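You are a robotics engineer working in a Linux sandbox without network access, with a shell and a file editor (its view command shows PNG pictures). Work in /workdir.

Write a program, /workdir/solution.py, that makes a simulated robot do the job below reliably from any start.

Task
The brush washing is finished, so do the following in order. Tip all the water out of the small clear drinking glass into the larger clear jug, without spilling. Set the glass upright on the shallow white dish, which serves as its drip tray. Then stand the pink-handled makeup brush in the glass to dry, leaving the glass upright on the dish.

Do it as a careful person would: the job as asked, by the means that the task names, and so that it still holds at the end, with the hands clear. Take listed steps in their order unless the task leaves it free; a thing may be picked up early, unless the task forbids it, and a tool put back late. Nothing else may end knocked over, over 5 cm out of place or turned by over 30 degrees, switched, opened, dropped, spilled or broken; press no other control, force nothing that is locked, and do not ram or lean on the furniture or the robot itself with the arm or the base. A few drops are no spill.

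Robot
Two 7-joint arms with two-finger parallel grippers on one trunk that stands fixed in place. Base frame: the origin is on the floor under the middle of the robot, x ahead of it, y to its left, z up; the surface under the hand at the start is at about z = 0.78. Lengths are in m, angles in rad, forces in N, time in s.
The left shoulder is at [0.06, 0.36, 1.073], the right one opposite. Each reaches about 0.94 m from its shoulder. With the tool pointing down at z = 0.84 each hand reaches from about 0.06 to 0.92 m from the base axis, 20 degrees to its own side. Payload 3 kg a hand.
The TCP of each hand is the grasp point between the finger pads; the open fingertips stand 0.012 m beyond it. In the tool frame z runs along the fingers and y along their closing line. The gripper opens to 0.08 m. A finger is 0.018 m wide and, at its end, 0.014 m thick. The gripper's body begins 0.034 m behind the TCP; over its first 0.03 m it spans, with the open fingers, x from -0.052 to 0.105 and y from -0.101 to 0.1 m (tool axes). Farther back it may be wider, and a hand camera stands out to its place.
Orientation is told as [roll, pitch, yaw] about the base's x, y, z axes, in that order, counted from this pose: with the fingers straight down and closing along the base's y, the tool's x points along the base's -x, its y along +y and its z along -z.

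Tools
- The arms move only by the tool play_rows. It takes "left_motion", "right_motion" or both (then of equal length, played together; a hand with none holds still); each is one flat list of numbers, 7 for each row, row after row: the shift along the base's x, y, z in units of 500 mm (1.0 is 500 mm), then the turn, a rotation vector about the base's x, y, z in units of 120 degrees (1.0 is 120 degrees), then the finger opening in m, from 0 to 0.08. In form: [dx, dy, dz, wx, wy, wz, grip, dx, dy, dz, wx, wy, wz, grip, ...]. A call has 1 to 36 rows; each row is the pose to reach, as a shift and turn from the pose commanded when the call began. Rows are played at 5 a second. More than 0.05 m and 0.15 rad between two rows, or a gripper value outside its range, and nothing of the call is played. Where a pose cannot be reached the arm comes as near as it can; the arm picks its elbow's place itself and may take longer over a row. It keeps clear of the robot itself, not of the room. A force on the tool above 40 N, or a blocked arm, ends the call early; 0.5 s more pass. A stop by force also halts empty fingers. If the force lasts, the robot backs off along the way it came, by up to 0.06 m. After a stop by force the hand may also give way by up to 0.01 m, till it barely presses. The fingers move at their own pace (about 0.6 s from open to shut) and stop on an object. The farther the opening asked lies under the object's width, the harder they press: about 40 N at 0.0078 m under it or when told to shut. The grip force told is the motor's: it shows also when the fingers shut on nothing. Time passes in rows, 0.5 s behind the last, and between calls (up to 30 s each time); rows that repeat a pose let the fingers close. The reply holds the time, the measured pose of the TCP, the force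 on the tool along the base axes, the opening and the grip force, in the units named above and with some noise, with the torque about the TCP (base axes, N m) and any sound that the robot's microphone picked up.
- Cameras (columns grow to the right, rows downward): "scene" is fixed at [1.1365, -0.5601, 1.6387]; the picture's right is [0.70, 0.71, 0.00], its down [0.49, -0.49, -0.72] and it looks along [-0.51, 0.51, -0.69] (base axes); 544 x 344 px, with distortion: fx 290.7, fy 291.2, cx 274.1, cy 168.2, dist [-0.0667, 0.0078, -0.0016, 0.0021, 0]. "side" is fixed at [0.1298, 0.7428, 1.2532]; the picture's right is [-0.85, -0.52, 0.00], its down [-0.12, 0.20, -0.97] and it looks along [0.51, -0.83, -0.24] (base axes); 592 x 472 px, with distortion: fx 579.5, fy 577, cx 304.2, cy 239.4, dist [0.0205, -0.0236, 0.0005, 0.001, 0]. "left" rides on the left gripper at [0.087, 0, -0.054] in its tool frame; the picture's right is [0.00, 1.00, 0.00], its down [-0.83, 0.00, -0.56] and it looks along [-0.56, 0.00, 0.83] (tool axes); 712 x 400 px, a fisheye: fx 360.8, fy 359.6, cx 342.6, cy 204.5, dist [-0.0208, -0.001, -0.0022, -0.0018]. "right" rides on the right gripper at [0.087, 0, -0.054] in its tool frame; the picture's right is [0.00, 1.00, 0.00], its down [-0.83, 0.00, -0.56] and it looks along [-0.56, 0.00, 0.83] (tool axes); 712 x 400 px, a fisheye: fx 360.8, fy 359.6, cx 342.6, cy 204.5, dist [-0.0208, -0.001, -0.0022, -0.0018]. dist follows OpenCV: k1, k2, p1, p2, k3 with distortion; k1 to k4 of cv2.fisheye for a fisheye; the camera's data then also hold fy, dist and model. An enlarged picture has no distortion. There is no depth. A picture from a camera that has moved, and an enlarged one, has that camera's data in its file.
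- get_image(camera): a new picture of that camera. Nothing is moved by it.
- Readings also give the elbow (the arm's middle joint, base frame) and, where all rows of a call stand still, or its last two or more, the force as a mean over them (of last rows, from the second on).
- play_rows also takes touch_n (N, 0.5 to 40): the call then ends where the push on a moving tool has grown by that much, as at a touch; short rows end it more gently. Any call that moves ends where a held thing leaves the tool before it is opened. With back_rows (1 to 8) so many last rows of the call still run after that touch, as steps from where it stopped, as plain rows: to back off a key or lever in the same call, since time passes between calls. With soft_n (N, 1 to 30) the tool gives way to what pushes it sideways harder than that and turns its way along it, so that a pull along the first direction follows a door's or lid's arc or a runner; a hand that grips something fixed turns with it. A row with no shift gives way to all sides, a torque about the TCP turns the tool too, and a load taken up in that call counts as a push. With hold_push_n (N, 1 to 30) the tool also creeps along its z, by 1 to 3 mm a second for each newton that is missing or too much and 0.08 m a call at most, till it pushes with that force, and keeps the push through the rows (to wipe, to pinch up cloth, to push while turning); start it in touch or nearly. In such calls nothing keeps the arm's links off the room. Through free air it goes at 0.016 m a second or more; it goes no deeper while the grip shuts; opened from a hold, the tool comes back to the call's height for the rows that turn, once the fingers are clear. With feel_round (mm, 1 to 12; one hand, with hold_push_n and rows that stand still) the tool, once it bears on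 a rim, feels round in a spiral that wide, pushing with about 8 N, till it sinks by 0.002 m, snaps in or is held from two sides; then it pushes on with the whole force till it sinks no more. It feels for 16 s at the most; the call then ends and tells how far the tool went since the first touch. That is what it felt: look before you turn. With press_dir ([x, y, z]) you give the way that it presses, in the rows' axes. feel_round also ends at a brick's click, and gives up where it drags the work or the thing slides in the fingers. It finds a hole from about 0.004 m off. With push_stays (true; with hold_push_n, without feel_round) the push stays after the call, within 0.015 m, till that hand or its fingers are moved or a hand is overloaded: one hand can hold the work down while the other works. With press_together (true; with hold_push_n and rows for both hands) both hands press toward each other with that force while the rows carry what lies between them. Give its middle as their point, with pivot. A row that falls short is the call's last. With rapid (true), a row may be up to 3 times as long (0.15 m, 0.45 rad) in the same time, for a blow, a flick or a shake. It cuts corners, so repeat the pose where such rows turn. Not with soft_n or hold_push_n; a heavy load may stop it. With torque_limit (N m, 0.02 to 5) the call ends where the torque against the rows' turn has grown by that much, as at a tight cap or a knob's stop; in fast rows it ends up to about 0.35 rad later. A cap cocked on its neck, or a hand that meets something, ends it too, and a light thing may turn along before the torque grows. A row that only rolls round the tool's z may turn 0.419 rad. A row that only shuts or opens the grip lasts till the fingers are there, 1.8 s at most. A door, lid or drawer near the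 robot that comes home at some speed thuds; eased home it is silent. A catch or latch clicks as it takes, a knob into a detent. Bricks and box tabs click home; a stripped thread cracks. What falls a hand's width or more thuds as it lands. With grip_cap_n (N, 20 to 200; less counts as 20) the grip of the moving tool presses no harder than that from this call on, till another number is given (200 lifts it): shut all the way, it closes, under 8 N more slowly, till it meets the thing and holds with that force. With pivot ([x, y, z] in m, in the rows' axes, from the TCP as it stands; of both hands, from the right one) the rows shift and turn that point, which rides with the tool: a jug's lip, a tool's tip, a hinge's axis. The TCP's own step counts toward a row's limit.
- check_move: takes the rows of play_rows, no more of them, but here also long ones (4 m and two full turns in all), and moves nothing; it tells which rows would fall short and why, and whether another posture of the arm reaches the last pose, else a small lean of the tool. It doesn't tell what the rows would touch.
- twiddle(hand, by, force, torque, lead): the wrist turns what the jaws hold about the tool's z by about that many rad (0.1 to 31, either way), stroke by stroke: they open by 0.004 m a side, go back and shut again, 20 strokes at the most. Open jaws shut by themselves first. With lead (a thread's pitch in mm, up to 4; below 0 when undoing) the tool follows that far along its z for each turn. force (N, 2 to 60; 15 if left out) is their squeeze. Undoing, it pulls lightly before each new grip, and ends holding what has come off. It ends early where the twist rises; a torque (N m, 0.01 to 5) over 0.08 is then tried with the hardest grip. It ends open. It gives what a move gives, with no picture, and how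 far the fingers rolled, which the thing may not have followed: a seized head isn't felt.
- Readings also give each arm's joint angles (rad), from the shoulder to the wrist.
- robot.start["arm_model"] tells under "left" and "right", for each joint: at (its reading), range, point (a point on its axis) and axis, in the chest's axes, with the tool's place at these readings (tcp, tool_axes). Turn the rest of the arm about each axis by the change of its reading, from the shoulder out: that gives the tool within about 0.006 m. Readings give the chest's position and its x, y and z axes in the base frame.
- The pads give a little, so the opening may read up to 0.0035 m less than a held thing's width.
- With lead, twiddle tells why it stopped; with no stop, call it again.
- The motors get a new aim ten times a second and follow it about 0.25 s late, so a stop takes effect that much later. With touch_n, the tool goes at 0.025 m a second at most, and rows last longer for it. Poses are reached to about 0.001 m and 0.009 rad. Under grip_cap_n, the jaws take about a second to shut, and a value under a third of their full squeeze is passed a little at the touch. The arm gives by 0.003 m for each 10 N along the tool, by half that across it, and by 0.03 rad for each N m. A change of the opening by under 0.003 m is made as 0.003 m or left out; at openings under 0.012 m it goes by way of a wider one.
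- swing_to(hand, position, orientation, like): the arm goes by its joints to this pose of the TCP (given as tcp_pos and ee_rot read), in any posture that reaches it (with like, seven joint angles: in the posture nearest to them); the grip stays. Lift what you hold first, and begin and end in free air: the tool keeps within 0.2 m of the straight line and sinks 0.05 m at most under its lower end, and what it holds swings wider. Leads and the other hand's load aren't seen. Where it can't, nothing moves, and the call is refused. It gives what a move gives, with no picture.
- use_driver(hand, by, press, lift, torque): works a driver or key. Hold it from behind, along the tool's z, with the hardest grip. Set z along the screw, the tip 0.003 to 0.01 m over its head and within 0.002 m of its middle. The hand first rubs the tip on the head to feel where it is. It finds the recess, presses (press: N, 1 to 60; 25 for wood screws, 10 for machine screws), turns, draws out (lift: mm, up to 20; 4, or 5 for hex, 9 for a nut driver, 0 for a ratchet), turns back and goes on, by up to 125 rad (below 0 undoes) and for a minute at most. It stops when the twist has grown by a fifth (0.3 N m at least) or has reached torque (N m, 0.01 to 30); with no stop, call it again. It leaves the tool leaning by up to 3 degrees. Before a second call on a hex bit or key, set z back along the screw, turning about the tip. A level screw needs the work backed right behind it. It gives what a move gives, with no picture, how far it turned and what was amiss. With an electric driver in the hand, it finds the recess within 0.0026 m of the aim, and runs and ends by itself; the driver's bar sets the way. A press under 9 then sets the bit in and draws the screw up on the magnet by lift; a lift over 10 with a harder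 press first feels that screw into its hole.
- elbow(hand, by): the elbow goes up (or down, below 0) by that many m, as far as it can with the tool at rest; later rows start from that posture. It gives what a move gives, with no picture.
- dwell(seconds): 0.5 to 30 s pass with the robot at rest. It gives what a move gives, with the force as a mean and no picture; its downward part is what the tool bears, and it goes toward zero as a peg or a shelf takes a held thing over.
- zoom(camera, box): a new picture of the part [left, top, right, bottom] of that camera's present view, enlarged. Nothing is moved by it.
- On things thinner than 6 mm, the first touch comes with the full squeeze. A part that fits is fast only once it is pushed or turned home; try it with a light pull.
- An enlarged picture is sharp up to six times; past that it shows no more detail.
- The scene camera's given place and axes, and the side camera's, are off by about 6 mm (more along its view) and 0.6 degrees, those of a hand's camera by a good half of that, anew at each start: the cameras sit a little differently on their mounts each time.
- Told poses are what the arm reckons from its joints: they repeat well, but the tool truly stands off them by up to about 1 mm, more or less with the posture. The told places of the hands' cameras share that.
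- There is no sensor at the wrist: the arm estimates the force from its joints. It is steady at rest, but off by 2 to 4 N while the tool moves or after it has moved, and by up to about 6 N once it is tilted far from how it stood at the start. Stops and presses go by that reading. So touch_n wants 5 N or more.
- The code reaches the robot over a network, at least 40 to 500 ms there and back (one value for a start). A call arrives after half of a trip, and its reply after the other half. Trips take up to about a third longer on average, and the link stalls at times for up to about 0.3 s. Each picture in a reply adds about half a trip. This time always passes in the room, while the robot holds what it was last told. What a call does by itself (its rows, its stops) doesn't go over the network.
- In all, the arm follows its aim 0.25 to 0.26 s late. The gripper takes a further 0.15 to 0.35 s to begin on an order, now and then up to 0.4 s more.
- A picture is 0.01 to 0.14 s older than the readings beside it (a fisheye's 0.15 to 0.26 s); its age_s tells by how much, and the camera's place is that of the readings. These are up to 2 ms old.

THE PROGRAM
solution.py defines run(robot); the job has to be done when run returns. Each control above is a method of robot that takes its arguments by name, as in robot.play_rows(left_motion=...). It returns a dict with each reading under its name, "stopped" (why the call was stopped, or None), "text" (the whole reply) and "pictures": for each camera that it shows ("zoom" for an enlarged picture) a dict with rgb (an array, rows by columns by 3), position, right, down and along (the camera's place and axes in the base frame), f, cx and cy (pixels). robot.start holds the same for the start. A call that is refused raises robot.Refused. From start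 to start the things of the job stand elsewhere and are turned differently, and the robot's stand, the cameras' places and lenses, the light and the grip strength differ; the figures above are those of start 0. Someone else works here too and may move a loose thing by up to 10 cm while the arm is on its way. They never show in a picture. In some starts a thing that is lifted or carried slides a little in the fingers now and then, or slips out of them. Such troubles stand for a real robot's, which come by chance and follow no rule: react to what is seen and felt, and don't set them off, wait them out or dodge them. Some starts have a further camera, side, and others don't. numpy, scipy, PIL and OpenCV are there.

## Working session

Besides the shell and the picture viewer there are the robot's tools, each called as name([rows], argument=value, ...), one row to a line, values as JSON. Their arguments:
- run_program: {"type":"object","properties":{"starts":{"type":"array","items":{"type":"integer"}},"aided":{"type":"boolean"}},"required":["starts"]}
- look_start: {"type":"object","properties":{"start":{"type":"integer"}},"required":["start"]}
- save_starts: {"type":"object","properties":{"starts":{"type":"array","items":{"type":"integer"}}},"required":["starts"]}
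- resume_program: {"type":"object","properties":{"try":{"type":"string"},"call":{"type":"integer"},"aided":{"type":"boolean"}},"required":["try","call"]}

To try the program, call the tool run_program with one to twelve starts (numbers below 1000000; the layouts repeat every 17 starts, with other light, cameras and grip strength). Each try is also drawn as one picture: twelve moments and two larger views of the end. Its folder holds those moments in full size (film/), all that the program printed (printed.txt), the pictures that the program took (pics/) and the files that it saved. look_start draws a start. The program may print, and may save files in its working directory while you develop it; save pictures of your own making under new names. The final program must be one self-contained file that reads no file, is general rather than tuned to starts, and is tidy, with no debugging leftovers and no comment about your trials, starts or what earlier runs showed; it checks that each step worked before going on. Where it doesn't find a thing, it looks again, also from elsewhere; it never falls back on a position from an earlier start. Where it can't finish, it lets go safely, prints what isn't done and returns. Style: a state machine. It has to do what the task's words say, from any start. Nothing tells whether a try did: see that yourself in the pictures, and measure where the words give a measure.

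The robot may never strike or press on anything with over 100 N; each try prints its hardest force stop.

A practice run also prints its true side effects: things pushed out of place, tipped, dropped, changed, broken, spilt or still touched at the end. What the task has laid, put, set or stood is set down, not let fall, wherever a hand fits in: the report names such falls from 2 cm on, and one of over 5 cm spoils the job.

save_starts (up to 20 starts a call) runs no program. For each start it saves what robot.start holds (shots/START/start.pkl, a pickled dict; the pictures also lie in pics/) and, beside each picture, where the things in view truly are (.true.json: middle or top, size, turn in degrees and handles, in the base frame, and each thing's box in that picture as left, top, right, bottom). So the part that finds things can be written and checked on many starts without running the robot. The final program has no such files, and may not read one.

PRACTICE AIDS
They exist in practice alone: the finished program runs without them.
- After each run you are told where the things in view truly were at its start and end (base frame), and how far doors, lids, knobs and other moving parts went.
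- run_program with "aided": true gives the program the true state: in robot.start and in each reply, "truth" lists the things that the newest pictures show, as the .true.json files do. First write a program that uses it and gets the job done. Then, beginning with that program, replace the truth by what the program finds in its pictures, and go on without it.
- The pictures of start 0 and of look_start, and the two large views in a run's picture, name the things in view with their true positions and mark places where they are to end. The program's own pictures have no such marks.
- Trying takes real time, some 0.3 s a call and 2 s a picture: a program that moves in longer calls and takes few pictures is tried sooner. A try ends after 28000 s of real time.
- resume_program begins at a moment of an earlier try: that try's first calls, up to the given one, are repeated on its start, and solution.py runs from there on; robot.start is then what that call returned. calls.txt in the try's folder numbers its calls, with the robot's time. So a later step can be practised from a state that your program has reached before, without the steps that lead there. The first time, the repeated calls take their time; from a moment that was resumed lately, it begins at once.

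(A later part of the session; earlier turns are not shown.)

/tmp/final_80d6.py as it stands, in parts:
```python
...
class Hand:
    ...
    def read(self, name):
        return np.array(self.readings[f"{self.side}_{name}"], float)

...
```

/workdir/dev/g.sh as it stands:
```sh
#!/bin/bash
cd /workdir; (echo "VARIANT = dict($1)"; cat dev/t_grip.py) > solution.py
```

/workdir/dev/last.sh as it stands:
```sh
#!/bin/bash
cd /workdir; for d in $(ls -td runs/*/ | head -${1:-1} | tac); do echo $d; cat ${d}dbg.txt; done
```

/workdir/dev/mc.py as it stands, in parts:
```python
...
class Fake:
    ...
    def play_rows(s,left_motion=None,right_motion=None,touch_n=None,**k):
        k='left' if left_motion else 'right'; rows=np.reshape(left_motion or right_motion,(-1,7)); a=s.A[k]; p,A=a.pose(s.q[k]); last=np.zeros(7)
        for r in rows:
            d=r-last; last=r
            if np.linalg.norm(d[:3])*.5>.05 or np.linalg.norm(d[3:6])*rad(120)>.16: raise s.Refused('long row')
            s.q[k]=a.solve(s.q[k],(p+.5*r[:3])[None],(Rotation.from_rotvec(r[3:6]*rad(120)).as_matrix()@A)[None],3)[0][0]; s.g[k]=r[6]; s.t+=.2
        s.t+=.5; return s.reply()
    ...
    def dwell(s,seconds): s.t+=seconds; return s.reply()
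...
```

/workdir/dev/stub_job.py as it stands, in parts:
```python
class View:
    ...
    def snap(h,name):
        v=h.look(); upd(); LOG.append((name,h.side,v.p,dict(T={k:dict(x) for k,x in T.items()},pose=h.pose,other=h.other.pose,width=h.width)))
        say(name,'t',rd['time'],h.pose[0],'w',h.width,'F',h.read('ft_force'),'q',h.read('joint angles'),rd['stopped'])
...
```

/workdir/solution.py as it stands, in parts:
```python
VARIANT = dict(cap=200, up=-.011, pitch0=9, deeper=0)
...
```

```bash
/workdir/dev/last.sh 2
```

```text
runs/039_start216/
{'deeper': 0, 'up': -0.011, 'pitch0': 9, 'under': None, 'cap': 200, 'cradle': 0, 'rows': 11, 'cycles': 1}
adjust t 32.7 z 0.824 dip 13.2 w 0.0799 f 0.0 F [-2.1, -0.9, 1.0] in [ 5.3 -2.2  5.5] c [0.662, 0.286, 0.828] tilt 0 yaw 25.0 
shut t 34.7 z 0.824 dip 13.2 w 0.0713 f 21.8 F [-0.5, -0.3, 1.5] in [ 5.3 -1.7  6.4] c [0.662, 0.285, 0.828] tilt 0 yaw 26.0 
lift t 37.6 z 1.014 dip 13.3 w 0.0739 f 22.1 F [-1.0, -0.2, -2.3] in [-48.4  -2.4  19.2] c [0.663, 0.285, 0.963] tilt 1 yaw 32.0 
dwell t 39.3 z 1.014 dip 13.3 w 0.0739 f 22.3 F [-1.2, 0.0, -2.4] in [-48.2  -2.2  19.2] c [0.663, 0.285, 0.963] tilt 1 yaw 32.0 
end t 41.1 z 1.014 dip 13.3 w 0.0739 f 21.5 F [-1.1, -0.1, -2.4] in [-48.2  -2.3  19.1] c [0.663, 0.285, 0.963] tilt 1 yaw 32.0 
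runs/040_start220/
{'deeper': 0, 'up': -0.011, 'pitch0': 9, 'under': None, 'cap': 200, 'cradle': 0, 'rows': 11, 'cycles': 1}
adjust t 56.0 z 0.824 dip 13.6 w 0.0799 f 0.0 F [0.8, -1.8, -1.0] in [ 6.  -0.5  5.9] c [0.737, 0.445, 0.828] tilt 0 yaw 146.0 
shut t 58.0 z 0.824 dip 13.6 w 0.0706 f 36.8 F [1.1, -1.7, -1.0] in [ 5.6 -0.4  6. ] c [0.737, 0.445, 0.828] tilt 0 yaw 146.0 
lift t 60.9 z 1.014 dip 13.6 w 0.0695 f 33.4 F [1.8, -2.5, -4.2] in [ 6.1 -0.5  7.8] c [0.738, 0.444, 1.018] tilt 3 yaw 141.0 
dwell t 62.6 z 1.014 dip 13.6 w 0.0695 f 33.3 F [1.7, -2.6, -4.2] in [ 6.2 -0.4  7.8] c [0.738, 0.444, 1.018] tilt 3 yaw 141.0 
end t 64.3 z 1.014 dip 13.6 w 0.0695 f 32.9 F [1.8, -2.6, -4.2] in [ 6.3 -0.4  7.7] c [0.738, 0.444, 1.018] tilt 3 yaw 141.0 
```

```bash
cd /workdir; cat > dev/t_heel.py <<'E'
import numpy as np
from scipy.spatial.transform import Rotation
np.set_printoptions(precision=1, suppress=True, linewidth=200)
def aim(yaw, dip):
    h = np.array([np.cos(yaw), np.sin(yaw), 0]); U = np.array([0, 0, 1.])
    z = h * np.cos(dip) - U * np.sin(dip); x = h * np.sin(dip) + U * np.cos(dip)
    return np.column_stack([x, np.cross(z, x), z])
def run(robot):
    out = []
    rd = dict(robot.start); rd.update(robot.dwell(seconds=.5))
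    def pose(): return np.array(rd['left_tcp_pos']), Rotation.from_euler('xyz', rd['left_ee_rot']).as_matrix() @ np.diag([-1., 1, -1])
    def glass(): return [t for t in rd['truth'] if t['name'] == 'rinse glass'][0]
    def say(tag):
        p, Q = pose(); t = glass(); c = np.array(t['centre']); d = np.arcsin(-Q[2, 2])
        z0 = ((c - p) @ H) / np.cos(d)
        out.append(f"{tag} h {(p[2]-.78)*1e3:.1f} dip {np.degrees(d):.1f} F {rd['left_ft_force']} T {rd['left_wrist_torque']} ahead {(c - p) @ H * 1e3:.1f} c {t['centre']} tilt {t['tilt']} {(rd['stopped'] or '')[:50]}")
    def go(P, dip, n, **k):
        p, Q = pose(); w = Rotation.from_matrix(aim(yaw, np.radians(dip)) @ Q.T).as_rotvec()
        rows = [np.r_[(P - p) * i / n / .5, w * i / n / np.radians(120), .08] for i in range(1, n + 1)]
        rd.update(robot.play_rows(left_motion=np.concatenate(rows).tolist(), **k))
    p0, Q0 = pose(); yaw = np.arctan2(Q0[1, 2], Q0[0, 2]); H = np.array([np.cos(yaw), np.sin(yaw), 0])
    at = lambda p, h: np.array([p[0], p[1], .78 + h])
    b = p0 - .02 * H
    for dip in (5, 12, 18, 24, 30):
        go(at(b, .06), dip, 4)
        go(at(b, .012), dip, 32, touch_n=6); say(f'touch {dip}')
    go(at(b, .06), 18, 4)
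    for dip, h in ((15, .043), (18, .04), (21, .037)):
        c = np.array(glass()['centre'])
        go(at(c - .02 * H, .06), dip, 4); go(at(c - .02 * H, h), dip, 4)
        for k in (.013, .010, .007, .004):
            go(at(c - k * H, h), dip, 2); say(f'  deep {dip} {k}')
        robot.get_image(camera='left')
    open('dbg.txt', 'w').write('\n'.join(out) + '\n')
E
cp dev/t_heel.py solution.py
```

```text
(no output)
```

resume_program(try="030_start220", call=25, aided=true)

```text
start 220: the program ran to its end; ended at 110 s after 33 calls; force stops 0; side effects: rinse glass is still touched; picture: runs/041_start220/film.png
truly, at the start (base frame, m): rinse glass middle [0.735, 0.447, 0.828], turned 145.0 degrees; water jug middle [0.725, 0.046, 0.852], turned 66.0 degrees; trinket dish middle [0.646, -0.181, 0.792], turned 103.0 degrees; makeup brush middle [0.676, -0.448, 0.796], turned 75.0 degrees
truly, at the end (base frame, m): rinse glass middle [0.747, 0.437, 0.828], turned 149.0 degrees; water jug middle [0.725, 0.046, 0.852], turned 66.0 degrees; trinket dish middle [0.646, -0.181, 0.792], turned 103.0 degrees; makeup brush middle [0.676, -0.448, 0.796], turned 75.0 degrees; microfiber cloth middle [0.975, 0.44, 0.791], its own corners [[1.043, 0.331, 0.783], [1.063, 0.564, 0.784], [0.883, 0.551, 0.783], [0.904, 0.313, 0.785]], 69% lying open; lipstick middle [0.89, 0.23, 0.814], turned 90.0 degrees; lipstick cap middle [0.89, 0.23, 0.83], turned 90.0 degrees; left table drawer middle [0.769, 0.678, 0.671], slid to 0.0 (shut 0.0, open 0.33); lipstick middle [1.0, 0.26, 0.814], turned 90.0 degrees; lipstick cap middle [1.0, 0.26, 0.83], turned 90.0 degrees; lipstick middle [0.94, 0.15, 0.814], turned 90.0 degrees; lipstick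 cap middle [0.94, 0.15, 0.83], turned 90.0 degrees; nail polish middle [0.88, 0.07, 0.805], turned 90.0 degrees; polish cap middle [0.88, 0.07, 0.821], turned 90.0 degrees; lid middle [1.09, 0.25, 0.828], turned -90.0 degrees; body butter jar middle [1.09, 0.25, 0.805], turned -90.0 degrees
truly, parts that move: left table drawer slides from 0 (shut) to 330 (open) mm: 0 at the start, 0 to 0 on the way, 0 at the end
```

```bash
/workdir/dev/last.sh 1
```

```text
runs/041_start220/
touch 5 h 47.9 dip 5.1 F [1.8, -2.7, 0.5] T [-0.12, 0.01, 0.26] ahead 24.3 c [0.735, 0.447, 0.828] tilt 0 stopped in row 10 (left hand): the force on the to
touch 12 h 41.9 dip 11.9 F [0.8, -1.3, -0.8] T [-0.24, -0.13, 0.23] ahead 24.6 c [0.735, 0.447, 0.828] tilt 0 stopped in row 14 (left hand): the force on the to
touch 18 h 35.4 dip 18.1 F [0.9, -1.8, -1.3] T [-0.2, 0.0, 0.26] ahead 24.4 c [0.735, 0.447, 0.828] tilt 0 stopped in row 19 (left hand): the force on the to
touch 24 h 29.2 dip 24.1 F [0.4, -1.1, -0.8] T [-0.21, -0.16, 0.32] ahead 24.2 c [0.735, 0.447, 0.828] tilt 0 stopped in row 24 (left hand): the force on the to
touch 30 h 22.2 dip 30.3 F [0.7, -2.1, -1.0] T [-0.03, -0.23, 0.35] ahead 24.1 c [0.735, 0.447, 0.828] tilt 0 stopped in row 28 (left hand): the force on the to
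  deep 15 0.013 h 42.1 dip 14.8 F [0.7, -1.6, -1.6] T [-0.41, 0.0, 0.14] ahead 12.7 c [0.735, 0.447, 0.828] tilt 0 
  deep 15 0.01 h 43.7 dip 15.3 F [1.4, -1.4, -1.5] T [-0.35, -0.14, 0.1] ahead 10.3 c [0.735, 0.447, 0.828] tilt 0 
  deep 15 0.007 h 42.8 dip 14.8 F [0.4, -0.5, -1.2] T [-0.34, -0.13, 0.14] ahead 7.5 c [0.736, 0.447, 0.828] tilt 0 
  deep 15 0.004 h 43.0 dip 15.2 F [0.3, -0.7, -2.1] T [-0.39, -0.33, 0.19] ahead 8.0 c [0.738, 0.444, 0.828] tilt 0 
  deep 18 0.013 h 40.4 dip 17.9 F [0.9, -1.2, -0.9] T [-0.47, -0.21, 0.2] ahead 13.0 c [0.738, 0.444, 0.828] tilt 0 
  deep 18 0.01 h 38.9 dip 17.9 F [1.3, -0.8, -0.5] T [-0.35, -0.18, 0.32] ahead 10.3 c [0.738, 0.444, 0.828] tilt 0 
  deep 18 0.007 h 40.3 dip 17.9 F [1.0, -0.7, -0.9] T [-0.44, -0.24, 0.15] ahead 9.2 c [0.74, 0.443, 0.828] tilt 0 
  deep 18 0.004 h 40.4 dip 17.9 F [0.1, -0.9, -0.5] T [-0.44, -0.25, 0.22] ahead 9.2 c [0.742, 0.441, 0.828] tilt 0 
  deep 21 0.013 h 36.7 dip 20.7 F [1.0, -0.8, -1.4] T [-0.39, -0.08, 0.15] ahead 12.9 c [0.742, 0.441, 0.828] tilt 0 
  deep 21 0.01 h 36.7 dip 21.3 F [0.9, -0.5, -0.9] T [-0.47, 0.0, 0.01] ahead 10.7 c [0.742, 0.441, 0.828] tilt 0 
  deep 21 0.007 h 36.9 dip 20.7 F [0.2, 0.0, -0.6] T [-0.49, -0.14, 0.05] ahead 9.9 c [0.744, 0.439, 0.828] tilt 0 
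  deep 21 0.004 h 37.2 dip 21.2 F [0.9, -0.4, -1.7] T [-0.52, -0.14, -0.01] ahead 10.2 c [0.747, 0.437, 0.828] tilt 0 
```

```bash
cd /workdir; cat > dev/t_grip.py <<'E'
import numpy as np
from scipy.spatial.transform import Rotation
np.set_printoptions(precision=1, suppress=True, linewidth=200)
def aim(yaw, dip):
    h = np.array([np.cos(yaw), np.sin(yaw), 0]); U = np.array([0, 0, 1.])
    z = h * np.cos(dip) - U * np.sin(dip); x = h * np.sin(dip) + U * np.cos(dip)
    return np.column_stack([x, np.cross(z, x), z])
def run(robot):
    V = dict(h=.040, dip=17, ahead=.008, under=None, cradle=0, cycles=4, rows=11); V.update(VARIANT)
    out = [str(V)]
    rd = dict(robot.start); rd.update(robot.dwell(seconds=.5))
    def pose(): return np.array(rd['left_tcp_pos']), Rotation.from_euler('xyz', rd['left_ee_rot']).as_matrix() @ np.diag([-1., 1, -1])
    def glass(): return ([t for t in rd['truth'] if t['name'] == 'rinse glass'] or [dict(centre=[0, 0, 0], tilt=90, yaw=0)])[0]
    def say(tag):
        p, Q = pose(); t = glass(); c = np.array(t['centre'])
        out.append(f"{tag} t {rd['time']} h {(p[2]-.78)*1e3:.0f} w {rd['left_grip_width']} f {rd['left_grip_force']} ahead {(c - p) @ H * 1e3:.1f} rim {(c[2] + .0475 - p[2]) * 1e3:.1f} tilt {t['tilt']} yaw {t['yaw']} {(rd['stopped'] or '')[:58]}")
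    def go(P, dip, n, g, ease=False, cradle=0, **k):
        p, Q = pose(); w = Rotation.from_matrix(aim(yaw, np.radians(dip)) @ Q.T).as_rotvec()
        sh = np.arange(1, n + 1) / n
        if ease: sh = (1 - np.cos(np.pi * sh)) / 2
        rows = [np.r_[(P - p) * s / .5, w * (min(1, 3 * s) if cradle else s) / np.radians(120), g] for s in sh]
        rd.update(robot.play_rows(left_motion=np.concatenate(rows).tolist(), **k))
    p0, Q0 = pose(); yaw = np.arctan2(Q0[1, 2], Q0[0, 2]); H = np.array([np.cos(yaw), np.sin(yaw), 0]); U = np.array([0, 0, 1.])
    at = lambda p, h: np.array([p[0], p[1], .78 + h])
    go(p0 - .02 * H, 4.5, 3, .08)
    for cycle in range(V['cycles']):
        c = np.array(glass()['centre'])
        go(at(c - .06 * H, V['h'] + .004), V['dip'], 12, .08); go(at(c - V['ahead'] * H, V['h']), V['dip'], 8, .08)
        g = 0; go(pose()[0], V['dip'], 2, g, grip_cap_n=V.get('cap', 45)); say('shut')
        if V['under']: g = rd['left_grip_width'] - V['under']; go(pose()[0], V['dip'], 2, g); say('ease')
        go(pose()[0] + .205 * U, V['dip'] - V['cradle'], V['rows'], g, True, V['cradle']); say('  lift')
        if not rd['stopped']:
            rd.update(robot.dwell(seconds=1))
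            if V.get('look'): robot.get_image(camera='left')
            go(pose()[0], V['dip'], 3, g)
            drop = glass()['centre'][2] - .828
            go(pose()[0] - drop * U, V['dip'], 14, g, True); say('  down')
        if glass()['tilt'] > 20: break
        go(pose()[0], V['dip'], 2, .08); go(pose()[0] - .06 * H, V['dip'], 6, .08)
    open('dbg.txt', 'w').write('\n'.join(out) + '\n')
E
dev/g.sh "look=1"
```

```text
(no output)
```

resume_program(try="030_start216", call=15, aided=true)

```text
start 216: the program ran to its end; ended at 113 s after 42 calls; force stops 0; side effects: none; picture: runs/042_start216/film.png
truly, at the start (base frame, m): rinse glass middle [0.662, 0.286, 0.828], turned 25.0 degrees; water jug middle [0.696, 0.09, 0.852], turned -179.0 degrees; trinket dish middle [0.74, -0.12, 0.792], turned -168.0 degrees; makeup brush middle [0.744, -0.325, 0.796], turned 82.0 degrees
truly, at the end (base frame, m): rinse glass middle [0.67, 0.288, 0.828], turned 29.0 degrees; water jug middle [0.696, 0.09, 0.852], turned -179.0 degrees; trinket dish middle [0.74, -0.12, 0.792], turned -168.0 degrees; makeup brush middle [0.744, -0.325, 0.796], turned 82.0 degrees; lipstick cap middle [0.94, 0.23, 0.83], turned 90.0 degrees; lipstick middle [0.94, 0.23, 0.814], turned 90.0 degrees; middle table drawer middle [0.819, 0.049, 0.671], slid to 0.0 (shut 0.0, open 0.33); polish cap middle [0.93, 0.07, 0.821], turned 90.0 degrees; nail polish middle [0.93, 0.07, 0.805], turned 90.0 degrees; lipstick cap middle [0.99, 0.15, 0.83], turned 90.0 degrees; lipstick middle [0.99, 0.15, 0.814], turned 90.0 degrees; microfiber cloth middle [1.025, 0.44, 0.791], its own corners [[1.093, 0.332, 0.783], [1.113, 0.564, 0.784], [0.933, 0.552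, 0.783], [0.954, 0.314, 0.785]], 69% lying open; left table drawer middle [0.818, 0.679, 0.671], slid to 0.0 (shut 0.0, open 0.33); lipstick cap middle [1.05, 0.26, 0.83], turned 90.0 degrees; lipstick middle [1.05, 0.26, 0.814], turned 90.0 degrees; makeup brush middle [0.99, -0.08, 0.796], turned 176.0 degrees
truly, parts that move: middle table drawer slides from 0 (shut) to 330 (open) mm: 0 at the start, 0 to 0 on the way, 0 at the end; left table drawer slides from 0 (shut) to 330 (open) mm: 0 at the start, 0 to 0 on the way, 0 at the end
```

resume_program(try="030_start220", call=25, aided=true)

```text
start 220: the program ran to its end; ended at 137 s after 42 calls; force stops 0; side effects: none; picture: runs/043_start220/film.png
truly, at the start (base frame, m): rinse glass middle [0.735, 0.447, 0.828], turned 145.0 degrees; water jug middle [0.725, 0.046, 0.852], turned 66.0 degrees; trinket dish middle [0.646, -0.181, 0.792], turned 103.0 degrees; makeup brush middle [0.676, -0.448, 0.796], turned 75.0 degrees
truly, at the end (base frame, m): rinse glass middle [0.74, 0.445, 0.828], turned 140.0 degrees; water jug middle [0.725, 0.046, 0.852], turned 66.0 degrees; trinket dish middle [0.646, -0.181, 0.792], turned 103.0 degrees; makeup brush middle [0.676, -0.448, 0.796], turned 75.0 degrees; left table drawer middle [0.769, 0.678, 0.671], slid to 0.0 (shut 0.0, open 0.33); microfiber cloth middle [0.975, 0.44, 0.791], its own corners [[1.043, 0.331, 0.783], [1.063, 0.564, 0.784], [0.883, 0.551, 0.783], [0.904, 0.313, 0.785]], 69% lying open; cotton scrap middle [0.919, 0.67, 0.784], turned 90.0 degrees; lipstick cap middle [0.89, 0.23, 0.83], turned 90.0 degrees; lipstick middle [0.89, 0.23, 0.814], turned 90.0 degrees; cotton scrap middle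 [0.92, 0.729, 0.784], turned -170.0 degrees; cotton scrap middle [0.954, 0.699, 0.784], turned 140.0 degrees; cotton scrap middle [0.956, 0.759, 0.784], turned -120.0 degrees; lipstick cap middle [1.0, 0.26, 0.83], turned 90.0 degrees; lipstick middle [1.0, 0.26, 0.814], turned 90.0 degrees; lipstick cap middle [0.94, 0.15, 0.83], turned 90.0 degrees; lipstick middle [0.94, 0.15, 0.814], turned 90.0 degrees
truly, parts that move: left table drawer slides from 0 (shut) to 330 (open) mm: 0 at the start, 0 to 0 on the way, 0 at the end; glass cleaner trigger turns from 0 (shut) to 20 (open) degrees: -0 at the start, -0 to -0 on the way, -0 at the end
```

resume_program(try="029_start207", call=15, aided=true)

```text
start 207: the program ran to its end; ended at 111 s after 38 calls; force stops 0; side effects: none; picture: runs/044_start207/film.png
truly, at the start (base frame, m): rinse glass middle [0.651, 0.284, 0.828], turned -88.0 degrees; water jug middle [0.631, 0.095, 0.852], turned 137.0 degrees; trinket dish middle [0.592, -0.11, 0.792], turned -153.0 degrees; makeup brush middle [0.62, -0.355, 0.796], turned 16.0 degrees
truly, at the end (base frame, m): rinse glass middle [0.65, 0.284, 0.828], turned -80.0 degrees; water jug middle [0.631, 0.095, 0.852], turned 137.0 degrees; trinket dish middle [0.592, -0.11, 0.792], turned -153.0 degrees; makeup brush middle [0.62, -0.355, 0.796], turned 16.0 degrees; lipstick cap middle [0.84, 0.23, 0.83], turned 90.0 degrees; lipstick middle [0.84, 0.23, 0.814], turned 90.0 degrees; lipstick cap middle [0.89, 0.15, 0.83], turned 90.0 degrees; polish cap middle [0.83, 0.07, 0.821], turned 90.0 degrees; lipstick middle [0.89, 0.15, 0.814], turned 90.0 degrees; nail polish middle [0.83, 0.07, 0.805], turned 90.0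 degrees; lipstick cap middle [0.95, 0.26, 0.83], turned 90.0 degrees; microfiber cloth middle [0.925, 0.44, 0.791], its own corners [[0.993, 0.331, 0.783], [1.013, 0.564, 0.784], [0.833, 0.551, 0.783], [0.854, 0.313, 0.785]], 69% lying open; lipstick middle [0.95, 0.26, 0.814], turned 90.0 degrees; polish cap middle [0.92, 0.05, 0.821], turned 110.0 degrees; nail polish middle [0.92, 0.05, 0.805], turned 110.0 degrees
truly, parts that move: powder compact lid turns from 0 (shut) to 115 (open) degrees: -0 at the start, -0 to -0 on the way, -0 at the end
```

```bash
/workdir/dev/last.sh 3
```

```text
runs/042_start216/
{'h': 0.04, 'dip': 17, 'ahead': 0.008, 'under': None, 'cradle': 0, 'cycles': 4, 'rows': 11, 'look': 1}
shut t 39.8 h 40 w 0.0709 f 22.7 ahead 7.8 rim 55.2 tilt 0 yaw 25.0 
  lift t 42.8 h 245 w 0.0709 f 22.3 ahead 8.5 rim 55.4 tilt 0 yaw 25.0 
  down t 49.6 h 41 w 0.0709 f 21.9 ahead 8.2 rim 54.3 tilt 0 yaw 25.0 
shut t 60.3 h 40 w 0.0709 f 22.1 ahead 7.9 rim 55.9 tilt 0 yaw 25.0 
  lift t 63.2 h 245 w 0.0709 f 22.1 ahead 7.8 rim 55.4 tilt 0 yaw 25.0 
  down t 70.0 h 40 w 0.0709 f 22.1 ahead 8.6 rim 55.6 tilt 0 yaw 25.0 
shut t 80.4 h 40 w 0.0709 f 22.3 ahead 7.8 rim 55.2 tilt 0 yaw 25.0 
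  lift t 83.3 h 246 w 0.07 f 19.5 ahead 10.1 rim 54.8 tilt 1 yaw 29.0 
  down t 90.1 h 41 w 0.07 f 19.2 ahead 10.2 rim 54.3 tilt 1 yaw 29.0 
shut t 100.2 h 40 w 0.0696 f 22.6 ahead 8.3 rim 55.1 tilt 0 yaw 29.0 
  lift t 103.1 h 246 w 0.0696 f 22.2 ahead 7.8 rim 54.9 tilt 1 yaw 29.0 
  down t 110.0 h 42 w 0.0696 f 21.8 ahead 8.3 rim 54.7 tilt 0 yaw 29.0 
runs/043_start220/
{'h': 0.04, 'dip': 17, 'ahead': 0.008, 'under': None, 'cradle': 0, 'cycles': 4, 'rows': 11, 'look': 1}
shut t 63.1 h 39 w 0.0698 f 36.8 ahead 9.5 rim 56.3 tilt 0 yaw 145.0 
  lift t 66.0 h 245 w 0.0698 f 36.9 ahead 8.4 rim 55.6 tilt 1 yaw 146.0 
  down t 72.9 h 40 w 0.0698 f 36.9 ahead 8.1 rim 55.9 tilt 1 yaw 145.0 
shut t 83.7 h 40 w 0.0698 f 36.9 ahead 8.7 rim 55.5 tilt 0 yaw 145.0 
  lift t 86.6 h 245 w 0.0716 f 37.4 ahead 8.5 rim 27.5 tilt 5 yaw 140.0 
  down t 93.5 h 68 w 0.0713 f 37.2 ahead 8.6 rim 31.8 tilt 8 yaw 140.0 
shut t 103.6 h 40 w 0.0691 f 37.3 ahead 8.5 rim 55.0 tilt 0 yaw 140.0 
  lift t 106.5 h 245 w 0.0691 f 36.9 ahead 8.7 rim 54.6 tilt 1 yaw 140.0 
  down t 113.5 h 41 w 0.0691 f 36.8 ahead 8.7 rim 54.3 tilt 0 yaw 140.0 
shut t 123.8 h 40 w 0.0691 f 36.4 ahead 9.0 rim 55.6 tilt 0 yaw 139.0 
  lift t 126.7 h 245 w 0.0691 f 37.2 ahead 8.6 rim 55.5 tilt 0 yaw 140.0 
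  down t 133.6 h 41 w 0.0691 f 36.8 ahead 9.3 rim 56.7 tilt 4 yaw 140.0 
runs/044_start207/
{'h': 0.04, 'dip': 17, 'ahead': 0.008, 'under': None, 'cradle': 0, 'cycles': 4, 'rows': 11, 'look': 1}
shut t 42.3 h 41 w 0.0717 f 27.8 ahead 8.4 rim 54.9 tilt 0 yaw -88.0 
  lift t 45.3 h 245 w 0.0717 f 28.4 ahead 9.1 rim 55.3 tilt 0 yaw -88.0 
  down t 52.6 h 41 w 0.0717 f 28.0 ahead 8.2 rim 54.6 tilt 0 yaw -88.0 
shut t 63.1 h 40 w 0.0717 f 28.2 ahead 8.5 rim 55.3 tilt 0 yaw -88.0 
  lift t 66.1 h 245 w 0.0717 f 27.8 ahead 9.8 rim 55.4 tilt 0 yaw -88.0 
  down t 73.3 h 40 w 0.0717 f 28.0 ahead 9.1 rim 55.5 tilt 0 yaw -88.0 
shut t 84.4 h 40 w 0.0717 f 27.9 ahead 8.5 rim 55.2 tilt 0 yaw -88.0 
  lift t 87.4 h 245 w 0.0714 f 27.0 ahead 9.5 rim 55.2 tilt 0 yaw -87.0 
  down t 94.7 h 40 w 0.0714 f 26.9 ahead 9.0 rim 55.1 tilt 0 yaw -86.0 
shut t 105.7 h 41 w 0.0717 f 27.8 ahead 8.4 rim 54.5 tilt 0 yaw -87.0 
  lift t 107.9 h 161 w 0.0 f 18.5 ahead 4.8 rim -65.1 tilt 0 yaw -80.0 stopped in row 7 (left hand): the held thing left the tool
```

```bash
cd /workdir; python - <<'E'
s=open('dev/t_grip.py').read()
s=s.replace("go(pose()[0], V['dip'], 2, g, grip_cap_n=V.get('cap', 45)); say('shut')","go(pose()[0], V['dip'], 2, g, grip_cap_n=V.get('cap', 45)); w0 = rd['left_grip_width']")
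s=s.replace("go(pose()[0], V['dip'], 2, g); say('ease')","go(pose()[0], V['dip'], 2, g); w0 = rd['left_grip_width']")
s=s.replace("V['cradle']); say('  lift')","V['cradle'])\n        if cycle == 0 or rd['stopped'] or abs(rd['left_grip_width'] - w0) > .00015: say(f'{cycle} lift w0 {w0}')")
s=s.replace("; say('  down')","\n            if rd['stopped']: say('  down')")
s=s.replace("        if glass()['tilt'] > 20: break\n","        if glass()['tilt'] > 20: say('tipped'); break\n")
s=s.replace("            rd.update(robot.dwell(seconds=1))\n","            rd.update(robot.dwell(seconds=1))\n            if rd['left_grip_width'] < .05: say('lost late')\n")
s=s.replace("        c = np.array(glass()['centre'])\n        go(at(c - .06","        c = np.array(glass()['centre'])\n        if c[2] > .84 or c[2] < .8: say('odd'); break\n        go(at(c - .06")
open('dev/t_grip.py','w').write(s)
E
dev/g.sh "cycles=16"
```

```text
(no output)
```

resume_program(try="030_start216", call=15, aided=true)

```text
start 216: the program ran to its end; ended at 286 s after 117 calls; force stops 0; side effects: rinse glass tipped; spilled 59 ml or g; rinse glass was dropped, not set down; something was spilt; picture: runs/045_start216/film.png
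truly, at the start (base frame, m): rinse glass middle [0.662, 0.286, 0.828], turned 25.0 degrees; water jug middle [0.696, 0.09, 0.852], turned -179.0 degrees; trinket dish middle [0.74, -0.12, 0.792], turned -168.0 degrees; makeup brush middle [0.744, -0.325, 0.796], turned 82.0 degrees
truly, at the end (base frame, m): rinse glass middle [0.304, 0.37, 0.06], turned 93.0 degrees; water jug middle [0.696, 0.09, 0.852], turned -179.0 degrees; trinket dish middle [0.74, -0.12, 0.792], turned -168.0 degrees; makeup brush middle [0.744, -0.325, 0.796], turned 82.0 degrees; lipstick cap middle [0.94, 0.23, 0.83], turned 90.0 degrees; lipstick middle [0.94, 0.23, 0.814], turned 90.0 degrees; polish cap middle [0.93, 0.07, 0.821], turned 90.0 degrees; lipstick cap middle [0.99, 0.15, 0.83], turned 90.0 degrees; makeup brush middle [0.99, -0.08, 0.796], turned 176.0 degrees; nail polish middle [0.93, 0.07, 0.805], turned 90.0 degrees; lipstick middle [0.99, 0.15, 0.814], turned 90.0 degrees
truly, parts that move: middle table drawer slides from 0 (shut) to 330 (open) mm: 0 at the start, 0 to 0 on the way, 0 at the end; left table drawer slides from 0 (shut) to 330 (open) mm: 0 at the start, 0 to 0 on the way, 0 at the end
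```

resume_program(try="029_start207", call=15, aided=true)

```text
start 207: the program ran to its end; ended at 45 s after 6 calls; force stops 0; side effects: rinse glass tipped; spilled 59 ml or g; rinse glass was dropped, not set down; something was spilt; picture: runs/046_start207/film.png
truly, at the start (base frame, m): rinse glass middle [0.651, 0.284, 0.828], turned -88.0 degrees; water jug middle [0.631, 0.095, 0.852], turned 137.0 degrees; trinket dish middle [0.592, -0.11, 0.792], turned -153.0 degrees; makeup brush middle [0.62, -0.355, 0.796], turned 16.0 degrees
truly, at the end (base frame, m): rinse glass middle [0.632, 0.384, 0.816], turned 172.0 degrees; water jug middle [0.631, 0.095, 0.852], turned 137.0 degrees; trinket dish middle [0.592, -0.11, 0.792], turned -153.0 degrees; makeup brush middle [0.62, -0.355, 0.796], turned 16.0 degrees; lipstick cap middle [0.84, 0.23, 0.83], turned 90.0 degrees; lipstick middle [0.84, 0.23, 0.814], turned 90.0 degrees; lipstick cap middle [0.89, 0.15, 0.83], turned 90.0 degrees; polish cap middle [0.83, 0.07, 0.821], turned 90.0 degrees; lipstick middle [0.89, 0.15, 0.814], turned 90.0 degrees; lipstick cap middle [0.95, 0.26, 0.83], turned 90.0 degrees; nail polish middle [0.83, 0.07, 0.805], turned 90.0 degrees; lipstick middle [0.95, 0.26, 0.814], turned 90.0 degrees; microfiber cloth middle [0.925, 0.44, 0.791], its own corners [[0.993, 0.331, 0.783], [1.013, 0.564, 0.784], [0.833, 0.551, 0.783], [0.854, 0.313, 0.785]], 69% lying open; polish cap middle [0.92, 0.05, 0.821], turned 110.0 degrees; nail polish middle [0.92, 0.05, 0.805], turned 110.0 degrees; powder compact lid middle [0.998, 0.15, 0.796], turned to -0.0 degrees (shut 0.0, open 115.0)
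truly, parts that move: powder compact lid turns from 0 (shut) to 115 (open) degrees: -0 at the start, -0 to -0 on the way, -0 at the end
```

```bash
/workdir/dev/last.sh 2
```

```text
runs/045_start216/
{'h': 0.04, 'dip': 17, 'ahead': 0.008, 'under': None, 'cradle': 0, 'cycles': 16, 'rows': 11}
0 lift w0 0.0709 t 42.8 h 245 w 0.0709 f 22.3 ahead 8.5 rim 55.4 tilt 0 yaw 25.0 
7 lift w0 0.0696 t 182.2 h 245 w 0.0693 f 22.1 ahead 9.0 rim 54.7 tilt 3 yaw 31.0 
8 lift w0 0.0693 t 201.4 h 157 w 0.0 f 16.7 ahead -16.0 rim -61.7 tilt 0 yaw 32.0 stopped in row 7 (left hand): the held thing left the tool
9 lift w0 0.0693 t 213.9 h 168 w 0.0 f 17.4 ahead -19.2 rim -72.4 tilt 0 yaw 28.0 stopped in row 7 (left hand): the held thing left the tool
10 lift w0 0.07 t 226.8 h 245 w 0.0733 f 21.8 ahead 6.3 rim 16.4 tilt 2 yaw 31.0 
13 lift w0 0.0693 t 286.0 h 217 w 0.005 f 0.0 ahead -184.4 rim -889.7 tilt 53 yaw 53.0 stopped in row 9 (left hand): the held thing left the tool
tipped t 286.0 h 217 w 0.005 f 0.0 ahead -184.4 rim -889.7 tilt 53 yaw 53.0 stopped in row 9 (left hand): the held thing left the tool
runs/046_start207/
{'h': 0.04, 'dip': 17, 'ahead': 0.008, 'under': None, 'cradle': 0, 'cycles': 16, 'rows': 11}
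0 lift w0 0.0717 t 45.1 h 230 w 0.0 f 21.8 ahead -67.5 rim -146.5 tilt 87 yaw 172.0 stopped in row 10 (left hand): the held thing left the too
tipped t 45.1 h 230 w 0.0 f 21.8 ahead -67.5 rim -146.5 tilt 87 yaw 172.0 stopped in row 10 (left hand): the held thing left the too
```

```bash
cd /workdir; python - <<'E'
s=open('dev/t_grip.py').read()
s=s.replace("w * (min(1, 3 * s) if cradle else s)","w * (np.clip(s / .2, 0, 1) if cradle else s)")
s=s.replace("c = np.array(glass()['centre'])\n        if c[2]","c = np.array(glass()['centre']); C[:] = c\n        if c[2]")
s=s.replace("    out = [str(V)]\n","    out = [str(VARIANT)]; C = np.zeros(3)\n")
s=s.replace("""out.append(f"{tag} t {rd['time']} h {(p[2]-.78)*1e3:.0f} w {rd['left_grip_width']} f {rd['left_grip_force']} ahead {(c - p) @ H * 1e3:.1f} rim {(c[2] + .0475 - p[2]) * 1e3:.1f} tilt {t['tilt']} yaw {t['yaw']} {(rd['stopped'] or '')[:58]}")""",
"""out.append(f"{tag} h {(p[2]-.78)*1e3:.0f} w {rd['left_grip_width']*1e3:.1f} fwd {(c - C) @ H * 1e3:.0f} side {np.cross(H, c - C)[2] * 1e3:.0f} rim {(c[2] + .0475 - p[2]) * 1e3:.0f} tilt {t['tilt']} {'LOST' if rd['stopped'] else ''}")""")
s=s.replace("say(f'{cycle} lift w0 {w0}')","say(f'{cycle}')").replace("say('tipped'); break","out.append('TIPPED'); break")
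s=s.replace("go(pose()[0], V['dip'], 3, g)","go(pose()[0], V['dip'], 5, g)")
open('dev/t_grip.py','w').write(s)
E
dev/g.sh "cycles=30, h=.055, dip=4.5, ahead=.003, cradle=4.5"
```

```text
(no output)
```

resume_program(try="030_start216", call=15, aided=true)

```text
start 216: the program ran to its end; ended at 54 s after 12 calls; force stops 0; side effects: rinse glass broken; spilled 60 ml or g; rinse glass was dropped, not set down; something was spilt; picture: runs/047_start216/film.png
truly, at the start (base frame, m): rinse glass middle [0.662, 0.286, 0.828], turned 25.0 degrees; water jug middle [0.696, 0.09, 0.852], turned -179.0 degrees; trinket dish middle [0.74, -0.12, 0.792], turned -168.0 degrees; makeup brush middle [0.744, -0.325, 0.796], turned 82.0 degrees
truly, at the end (base frame, m): rinse glass middle [0.378, 0.432, 0.166], turned 48.0 degrees; water jug middle [0.696, 0.09, 0.852], turned -179.0 degrees; trinket dish middle [0.74, -0.12, 0.792], turned -168.0 degrees; makeup brush middle [0.744, -0.325, 0.796], turned 82.0 degrees; lipstick cap middle [0.94, 0.23, 0.83], turned 90.0 degrees; lipstick middle [0.94, 0.23, 0.814], turned 90.0 degrees; polish cap middle [0.93, 0.07, 0.821], turned 90.0 degrees; lipstick cap middle [0.99, 0.15, 0.83], turned 90.0 degrees; nail polish middle [0.93, 0.07, 0.805], turned 90.0 degrees; lipstick middle [0.99, 0.15, 0.814], turned 90.0 degrees; lipstick cap middle [1.05, 0.26, 0.83], turned 90.0 degrees; makeup brush middle [0.99, -0.08, 0.796], turned 176.0 degrees; lipstick middle [1.05, 0.26, 0.814], turned 90.0 degrees
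truly, parts that move: middle table drawer slides from 0 (shut) to 330 (open) mm: 0 at the start, 0 to 0 on the way, 0 at the end; left table drawer slides from 0 (shut) to 330 (open) mm: 0 at the start, 0 to 0 on the way, 0 at the end
```

resume_program(try="029_start207", call=15, aided=true)

```text
start 207: the program ran to its end; ended at 269 s after 102 calls; force stops 0; side effects: rinse glass tipped; spilled 59 ml or g; rinse glass was dropped, not set down; something was spilt; picture: runs/048_start207/film.png
truly, at the start (base frame, m): rinse glass middle [0.651, 0.284, 0.828], turned -88.0 degrees; water jug middle [0.631, 0.095, 0.852], turned 137.0 degrees; trinket dish middle [0.592, -0.11, 0.792], turned -153.0 degrees; makeup brush middle [0.62, -0.355, 0.796], turned 16.0 degrees
truly, at the end (base frame, m): rinse glass middle [0.658, 0.34, 0.816], turned 6.0 degrees; water jug middle [0.631, 0.095, 0.852], turned 137.0 degrees; trinket dish middle [0.592, -0.11, 0.792], turned -153.0 degrees; makeup brush middle [0.62, -0.355, 0.796], turned 16.0 degrees; lipstick cap middle [0.84, 0.23, 0.83], turned 90.0 degrees; lipstick middle [0.84, 0.23, 0.814], turned 90.0 degrees; lipstick cap middle [0.89, 0.15, 0.83], turned 90.0 degrees; polish cap middle [0.83, 0.07, 0.821], turned 90.0 degrees; lipstick middle [0.89, 0.15, 0.814], turned 90.0 degrees; lipstick cap middle [0.95, 0.26, 0.83], turned 90.0 degrees; nail polish middle [0.83, 0.07, 0.805], turned 90.0 degrees; lipstick middle [0.95, 0.26, 0.814], turned 90.0 degrees; microfiber cloth middle [0.925, 0.44, 0.791], its own corners [[0.993, 0.331, 0.783], [1.013, 0.564, 0.784], [0.833, 0.551, 0.783], [0.854, 0.313, 0.785]], 69% lying open; polish cap middle [0.92, 0.05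, 0.821], turned 110.0 degrees; nail polish middle [0.92, 0.05, 0.805], turned 110.0 degrees; powder compact lid middle [0.998, 0.15, 0.796], turned to -0.0 degrees (shut 0.0, open 115.0)
truly, parts that move: powder compact lid turns from 0 (shut) to 115 (open) degrees: -0 at the start, -0 to -0 on the way, -0 at the end
```

resume_program(try="030_start220", call=25, aided=true)

```text
start 220: the program ran to its end; ended at 127 s after 33 calls; force stops 0; side effects: rinse glass tipped; spilled 59 ml or g; something was spilt; picture: runs/049_start220/film.png
truly, at the start (base frame, m): rinse glass middle [0.735, 0.447, 0.828], turned 145.0 degrees; water jug middle [0.725, 0.046, 0.852], turned 66.0 degrees; trinket dish middle [0.646, -0.181, 0.792], turned 103.0 degrees; makeup brush middle [0.676, -0.448, 0.796], turned 75.0 degrees
truly, at the end (base frame, m): rinse glass middle [0.666, 0.408, 0.816], turned 120.0 degrees; water jug middle [0.725, 0.046, 0.852], turned 66.0 degrees; trinket dish middle [0.646, -0.181, 0.792], turned 103.0 degrees; makeup brush middle [0.676, -0.448, 0.796], turned 75.0 degrees; lipstick cap middle [0.89, 0.23, 0.83], turned 90.0 degrees; microfiber cloth middle [0.975, 0.44, 0.791], its own corners [[1.043, 0.331, 0.783], [1.063, 0.564, 0.784], [0.883, 0.551, 0.783], [0.904, 0.313, 0.785]], 69% lying open; lipstick middle [0.89, 0.23, 0.814], turned 90.0 degrees; lipstick cap middle [1.0, 0.26, 0.83], turned 90.0 degrees; lipstick middle [1.0, 0.26, 0.814], turned 90.0 degrees; lipstick cap middle [0.94, 0.15, 0.83], turned 90.0 degrees; left table drawer middle [0.769, 0.678, 0.671], slid to 0.0 (shut 0.0, open 0.33); lipstick middle [0.94, 0.15, 0.814], turned 90.0 degrees; glass cleaner trigger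 middle [1.153, 0.42, 1.005], turned to -0.0 degrees (shut 0.0, open 20.0); polish cap middle [0.88, 0.07, 0.821], turned 90.0 degrees; lid middle [1.09, 0.25, 0.828], turned -90.0 degrees; nail polish middle [0.88, 0.07, 0.805], turned 90.0 degrees
truly, parts that move: left table drawer slides from 0 (shut) to 330 (open) mm: 0 at the start, 0 to 0 on the way, 0 at the end; glass cleaner trigger turns from 0 (shut) to 20 (open) degrees: -0 at the start, -0 to -0 on the way, -0 at the end
```

```bash
/workdir/dev/last.sh 3
```

```text
runs/047_start216/
{'cycles': 30, 'h': 0.055, 'dip': 4.5, 'ahead': 0.003, 'cradle': 4.5}
0 h 168 w 0.0 fwd 5 side 4 rim -73 tilt 0 LOST
1 h 246 w 27.4 fwd -241 side -57 rim -476 tilt 53 LOST
TIPPED
runs/048_start207/
{'cycles': 30, 'h': 0.055, 'dip': 4.5, 'ahead': 0.003, 'cradle': 4.5}
0 h 159 w 16.7 fwd 1 side 3 rim -64 tilt 0 LOST
4 h 261 w 70.4 fwd 3 side -0 rim 43 tilt 0 
5 h 260 w 70.4 fwd 1 side -0 rim 43 tilt 3 
8 h 260 w 70.4 fwd 2 side -1 rim 43 tilt 2 
9 h 261 w 70.4 fwd 2 side 1 rim 42 tilt 2 
11 h 226 w 0.0 fwd -51 side 46 rim -143 tilt 88 LOST
TIPPED
runs/049_start220/
{'cycles': 30, 'h': 0.055, 'dip': 4.5, 'ahead': 0.003, 'cradle': 4.5}
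0 h 260 w 72.0 fwd 1 side -0 rim 40 tilt 5 
2 h 260 w 73.1 fwd 1 side 1 rim 16 tilt 0 
3 h 210 w 0.0 fwd -31 side -77 rim -126 tilt 87 LOST
TIPPED
```

```bash
cd /workdir; sed -i "s/V\['rows'\], g, True, V\['cradle'\])/V['rows'], g, V['rows'] < 20, V['cradle'])/" dev/t_grip.py; dev/g.sh "cycles=20, rows=36"
```

```text
(no output)
```

resume_program(try="030_start216", call=15, aided=true)

```text
start 216: the program ran to its end; ended at 547 s after 182 calls; force stops 1, the hardest at 40 N; side effects: none; picture: runs/050_start216/film.png
truly, at the start (base frame, m): rinse glass middle [0.662, 0.286, 0.828], turned 25.0 degrees; water jug middle [0.696, 0.09, 0.852], turned -179.0 degrees; trinket dish middle [0.74, -0.12, 0.792], turned -168.0 degrees; makeup brush middle [0.744, -0.325, 0.796], turned 82.0 degrees
truly, at the end (base frame, m): rinse glass middle [0.641, 0.348, 0.828], turned 32.0 degrees; water jug middle [0.696, 0.09, 0.852], turned -179.0 degrees; trinket dish middle [0.74, -0.12, 0.792], turned -168.0 degrees; makeup brush middle [0.744, -0.325, 0.796], turned 82.0 degrees; lipstick cap middle [0.94, 0.23, 0.83], turned 90.0 degrees; lipstick middle [0.94, 0.23, 0.814], turned 90.0 degrees; left table drawer middle [0.818, 0.679, 0.671], slid to 0.0 (shut 0.0, open 0.33); makeup brush middle [0.99, -0.08, 0.796], turned 176.0 degrees; middle table drawer middle [0.819, 0.049, 0.671], slid to 0.0 (shut 0.0, open 0.33); microfiber cloth middle [1.025, 0.44, 0.791], its own corners [[1.093, 0.332, 0.783], [1.113, 0.564, 0.784], [0.933, 0.552, 0.783], [0.954, 0.314, 0.785]], 69% lying open
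truly, parts that move: middle table drawer slides from 0 (shut) to 330 (open) mm: 0 at the start, 0 to 0 on the way, 0 at the end; left table drawer slides from 0 (shut) to 330 (open) mm: 0 at the start, 0 to 0 on the way, 0 at the end
```

resume_program(try="029_start207", call=15, aided=true)

```text
start 207: the program ran to its end; ended at 554 s after 179 calls; force stops 0; side effects: none; picture: runs/051_start207/film.png
truly, at the start (base frame, m): rinse glass middle [0.651, 0.284, 0.828], turned -88.0 degrees; water jug middle [0.631, 0.095, 0.852], turned 137.0 degrees; trinket dish middle [0.592, -0.11, 0.792], turned -153.0 degrees; makeup brush middle [0.62, -0.355, 0.796], turned 16.0 degrees
truly, at the end (base frame, m): rinse glass middle [0.665, 0.278, 0.828], turned -76.0 degrees; water jug middle [0.631, 0.095, 0.852], turned 137.0 degrees; trinket dish middle [0.592, -0.11, 0.792], turned -153.0 degrees; makeup brush middle [0.62, -0.355, 0.796], turned 16.0 degrees; lipstick cap middle [0.84, 0.23, 0.83], turned 90.0 degrees; lipstick middle [0.84, 0.23, 0.814], turned 90.0 degrees; lipstick cap middle [0.89, 0.15, 0.83], turned 90.0 degrees; lipstick middle [0.89, 0.15, 0.814], turned 90.0 degrees; polish cap middle [0.83, 0.07, 0.821], turned 90.0 degrees; nail polish middle [0.83, 0.07, 0.805], turned 90.0 degrees; microfiber cloth middle [0.925, 0.44, 0.791], its own corners [[0.993, 0.331, 0.783], [1.013, 0.564, 0.784], [0.833, 0.551, 0.783], [0.854, 0.313, 0.785]], 69% lying open; lipstick cap middle [0.95, 0.26, 0.83], turned 90.0 degrees; lipstick middle [0.95, 0.26, 0.814], turned 90.0 degrees; polish cap middle [0.92, 0.05, 0.821], turned 110.0 degrees; nail polish middle [0.92, 0.05, 0.805], turned 110.0 degrees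; powder compact lid middle [0.998, 0.15, 0.796], turned to -0.0 degrees (shut 0.0, open 115.0)
truly, parts that move: powder compact lid turns from 0 (shut) to 115 (open) degrees: -0 at the start, -0 to -0 on the way, -0 at the end
```

resume_program(try="030_start220", call=25, aided=true)

```text
start 220: the program ran to its end; ended at 563 s after 182 calls; force stops 0; side effects: none; picture: runs/052_start220/film.png
truly, at the start (base frame, m): rinse glass middle [0.735, 0.447, 0.828], turned 145.0 degrees; water jug middle [0.725, 0.046, 0.852], turned 66.0 degrees; trinket dish middle [0.646, -0.181, 0.792], turned 103.0 degrees; makeup brush middle [0.676, -0.448, 0.796], turned 75.0 degrees
truly, at the end (base frame, m): rinse glass middle [0.784, 0.42, 0.828], turned 135.0 degrees; water jug middle [0.725, 0.046, 0.852], turned 66.0 degrees; trinket dish middle [0.646, -0.181, 0.792], turned 103.0 degrees; makeup brush middle [0.676, -0.448, 0.796], turned 75.0 degrees; microfiber cloth middle [0.975, 0.44, 0.791], its own corners [[1.043, 0.331, 0.783], [1.063, 0.564, 0.784], [0.883, 0.551, 0.783], [0.904, 0.313, 0.785]], 69% lying open; left table drawer middle [0.769, 0.678, 0.671], slid to 0.0 (shut 0.0, open 0.33); lipstick cap middle [0.89, 0.23, 0.83], turned 90.0 degrees; lipstick middle [0.89, 0.23, 0.814], turned 90.0 degrees; lipstick cap middle [1.0, 0.26, 0.83], turned 90.0 degrees; lipstick middle [1.0, 0.26, 0.814], turned 90.0 degrees; lipstick cap middle [0.94, 0.15, 0.83], turned 90.0 degrees; lipstick middle [0.94, 0.15, 0.814], turned 90.0 degrees; lid middle [1.09, 0.25, 0.828], turned -90.0 degrees; body butter jar middle [1.09, 0.25, 0.805], turned -90.0 degrees; polish cap middle [0.88, 0.07, 0.821], turned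 90.0 degrees; nail polish middle [0.88, 0.07, 0.805], turned 90.0 degrees
truly, parts that move: left table drawer slides from 0 (shut) to 330 (open) mm: 0 at the start, 0 to 0 on the way, 0 at the end; glass cleaner trigger turns from 0 (shut) to 20 (open) degrees: -0 at the start, -0 to -0 on the way, -0 at the end
```

```bash
/workdir/dev/last.sh 3
```

```text
runs/050_start216/
{'cycles': 20, 'rows': 36}
0 h 245 w 71.9 fwd 1 side 1 rim 29 tilt 0 
1 h 246 w 74.2 fwd -10 side 3 rim -4 tilt 8 
6 h 245 w 73.9 fwd -9 side -1 rim 0 tilt 14 
7 h 244 w 74.2 fwd -13 side 2 rim -3 tilt 11 
14 h 246 w 74.2 fwd -11 side 1 rim 6 tilt 10 
runs/051_start207/
{'cycles': 20, 'rows': 36}
0 h 245 w 71.7 fwd 1 side -1 rim 55 tilt 0 
1 h 245 w 71.4 fwd 1 side -0 rim 33 tilt 2 
2 h 246 w 72.4 fwd -6 side -0 rim 24 tilt 12 
3 h 244 w 69.0 fwd 1 side -0 rim 56 tilt 3 
7 h 139 w 26.5 fwd -2 side 4 rim -42 tilt 4 LOST
16 h 245 w 73.4 fwd 2 side 2 rim 6 tilt 14 
runs/052_start220/
{'cycles': 20, 'rows': 36}
0 h 245 w 73.1 fwd 1 side -1 rim 20 tilt 3 
9 h 245 w 70.9 fwd -1 side 1 rim 37 tilt 3 
17 h 246 w 73.4 fwd 2 side 1 rim 5 tilt 13 
```

```bash
cd /workdir; python - <<'E'
s=open('dev/t_grip.py').read()
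s=s.replace("            if V.get('look'): robot.get_image(camera='left')\n","            if V.get('look') and (cycle == 0 or abs(rd['left_grip_width'] - w0) > .00015): snap('lifted')\n")
s=s.replace("    p0, Q0 = pose(); yaw","    LOG = []\n    def snap(tag):\n        rd.update(robot.get_image(camera='left')); LOG.append((tag, rd['pictures']['left'], pose(), dict(glass()), rd['left_grip_width']))\n    p0, Q0 = pose(); yaw")
s=s.replace("V['dip'], 12, .08); go(at(c - V['ahead'] * H, V['h']), V['dip'], 8, .08)\n","V['dip'], 12, .08)\n        if V.get('look') and cycle == 0: snap('open')\n        go(at(c - V['ahead'] * H, V['h']), V['dip'], 8, .08)\n        if V.get('look') and cycle == 0: snap('around')\n")
s+="    import pickle; pickle.dump(LOG, open('slid.pkl', 'wb'))\n"
open('dev/t_grip.py','w').write(s)
E
dev/g.sh "cycles=20, rows=36, look=1, h=.041"; cat dev/v2.py | head -40
```

```text
import pickle,glob,os,sys,numpy as np
np.set_printoptions(precision=4,suppress=True,linewidth=200)
for f in ('a_head','c_view','d_find','b_arm','e_job'): exec(open(f'/workdir/src/{f}.py').read())
def load(d): return pickle.load(open(d+'/log.pkl','rb'))
def mk(e): return View(e[2],e[3]['pose'][1]@e[3]['shift'])
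def looks(name,pat):
    for d in sorted(sum((glob.glob('/workdir/runs/'+p) for p in pat.split()),[])):
        for e in load(d):
            if e[0]==name: yield d.split('/')[-1],mk(e),e[3]
def grid(ims,n,path='/tmp/a.png'):
    while len(ims)%n: ims.append(ims[0]*0)
    cv2.imwrite(path,np.vstack([np.hstack(ims[i:i+n]) for i in range(0,len(ims),n)]))
def arms(s):
    st=pickle.load(open(f'/workdir/shots/{s}/start.pkl','rb'))
    return [Arm(st['arm_model'][k],np.array(st['chest position']),np.array(st['chest axes'])) for k in ('left','right')]
```

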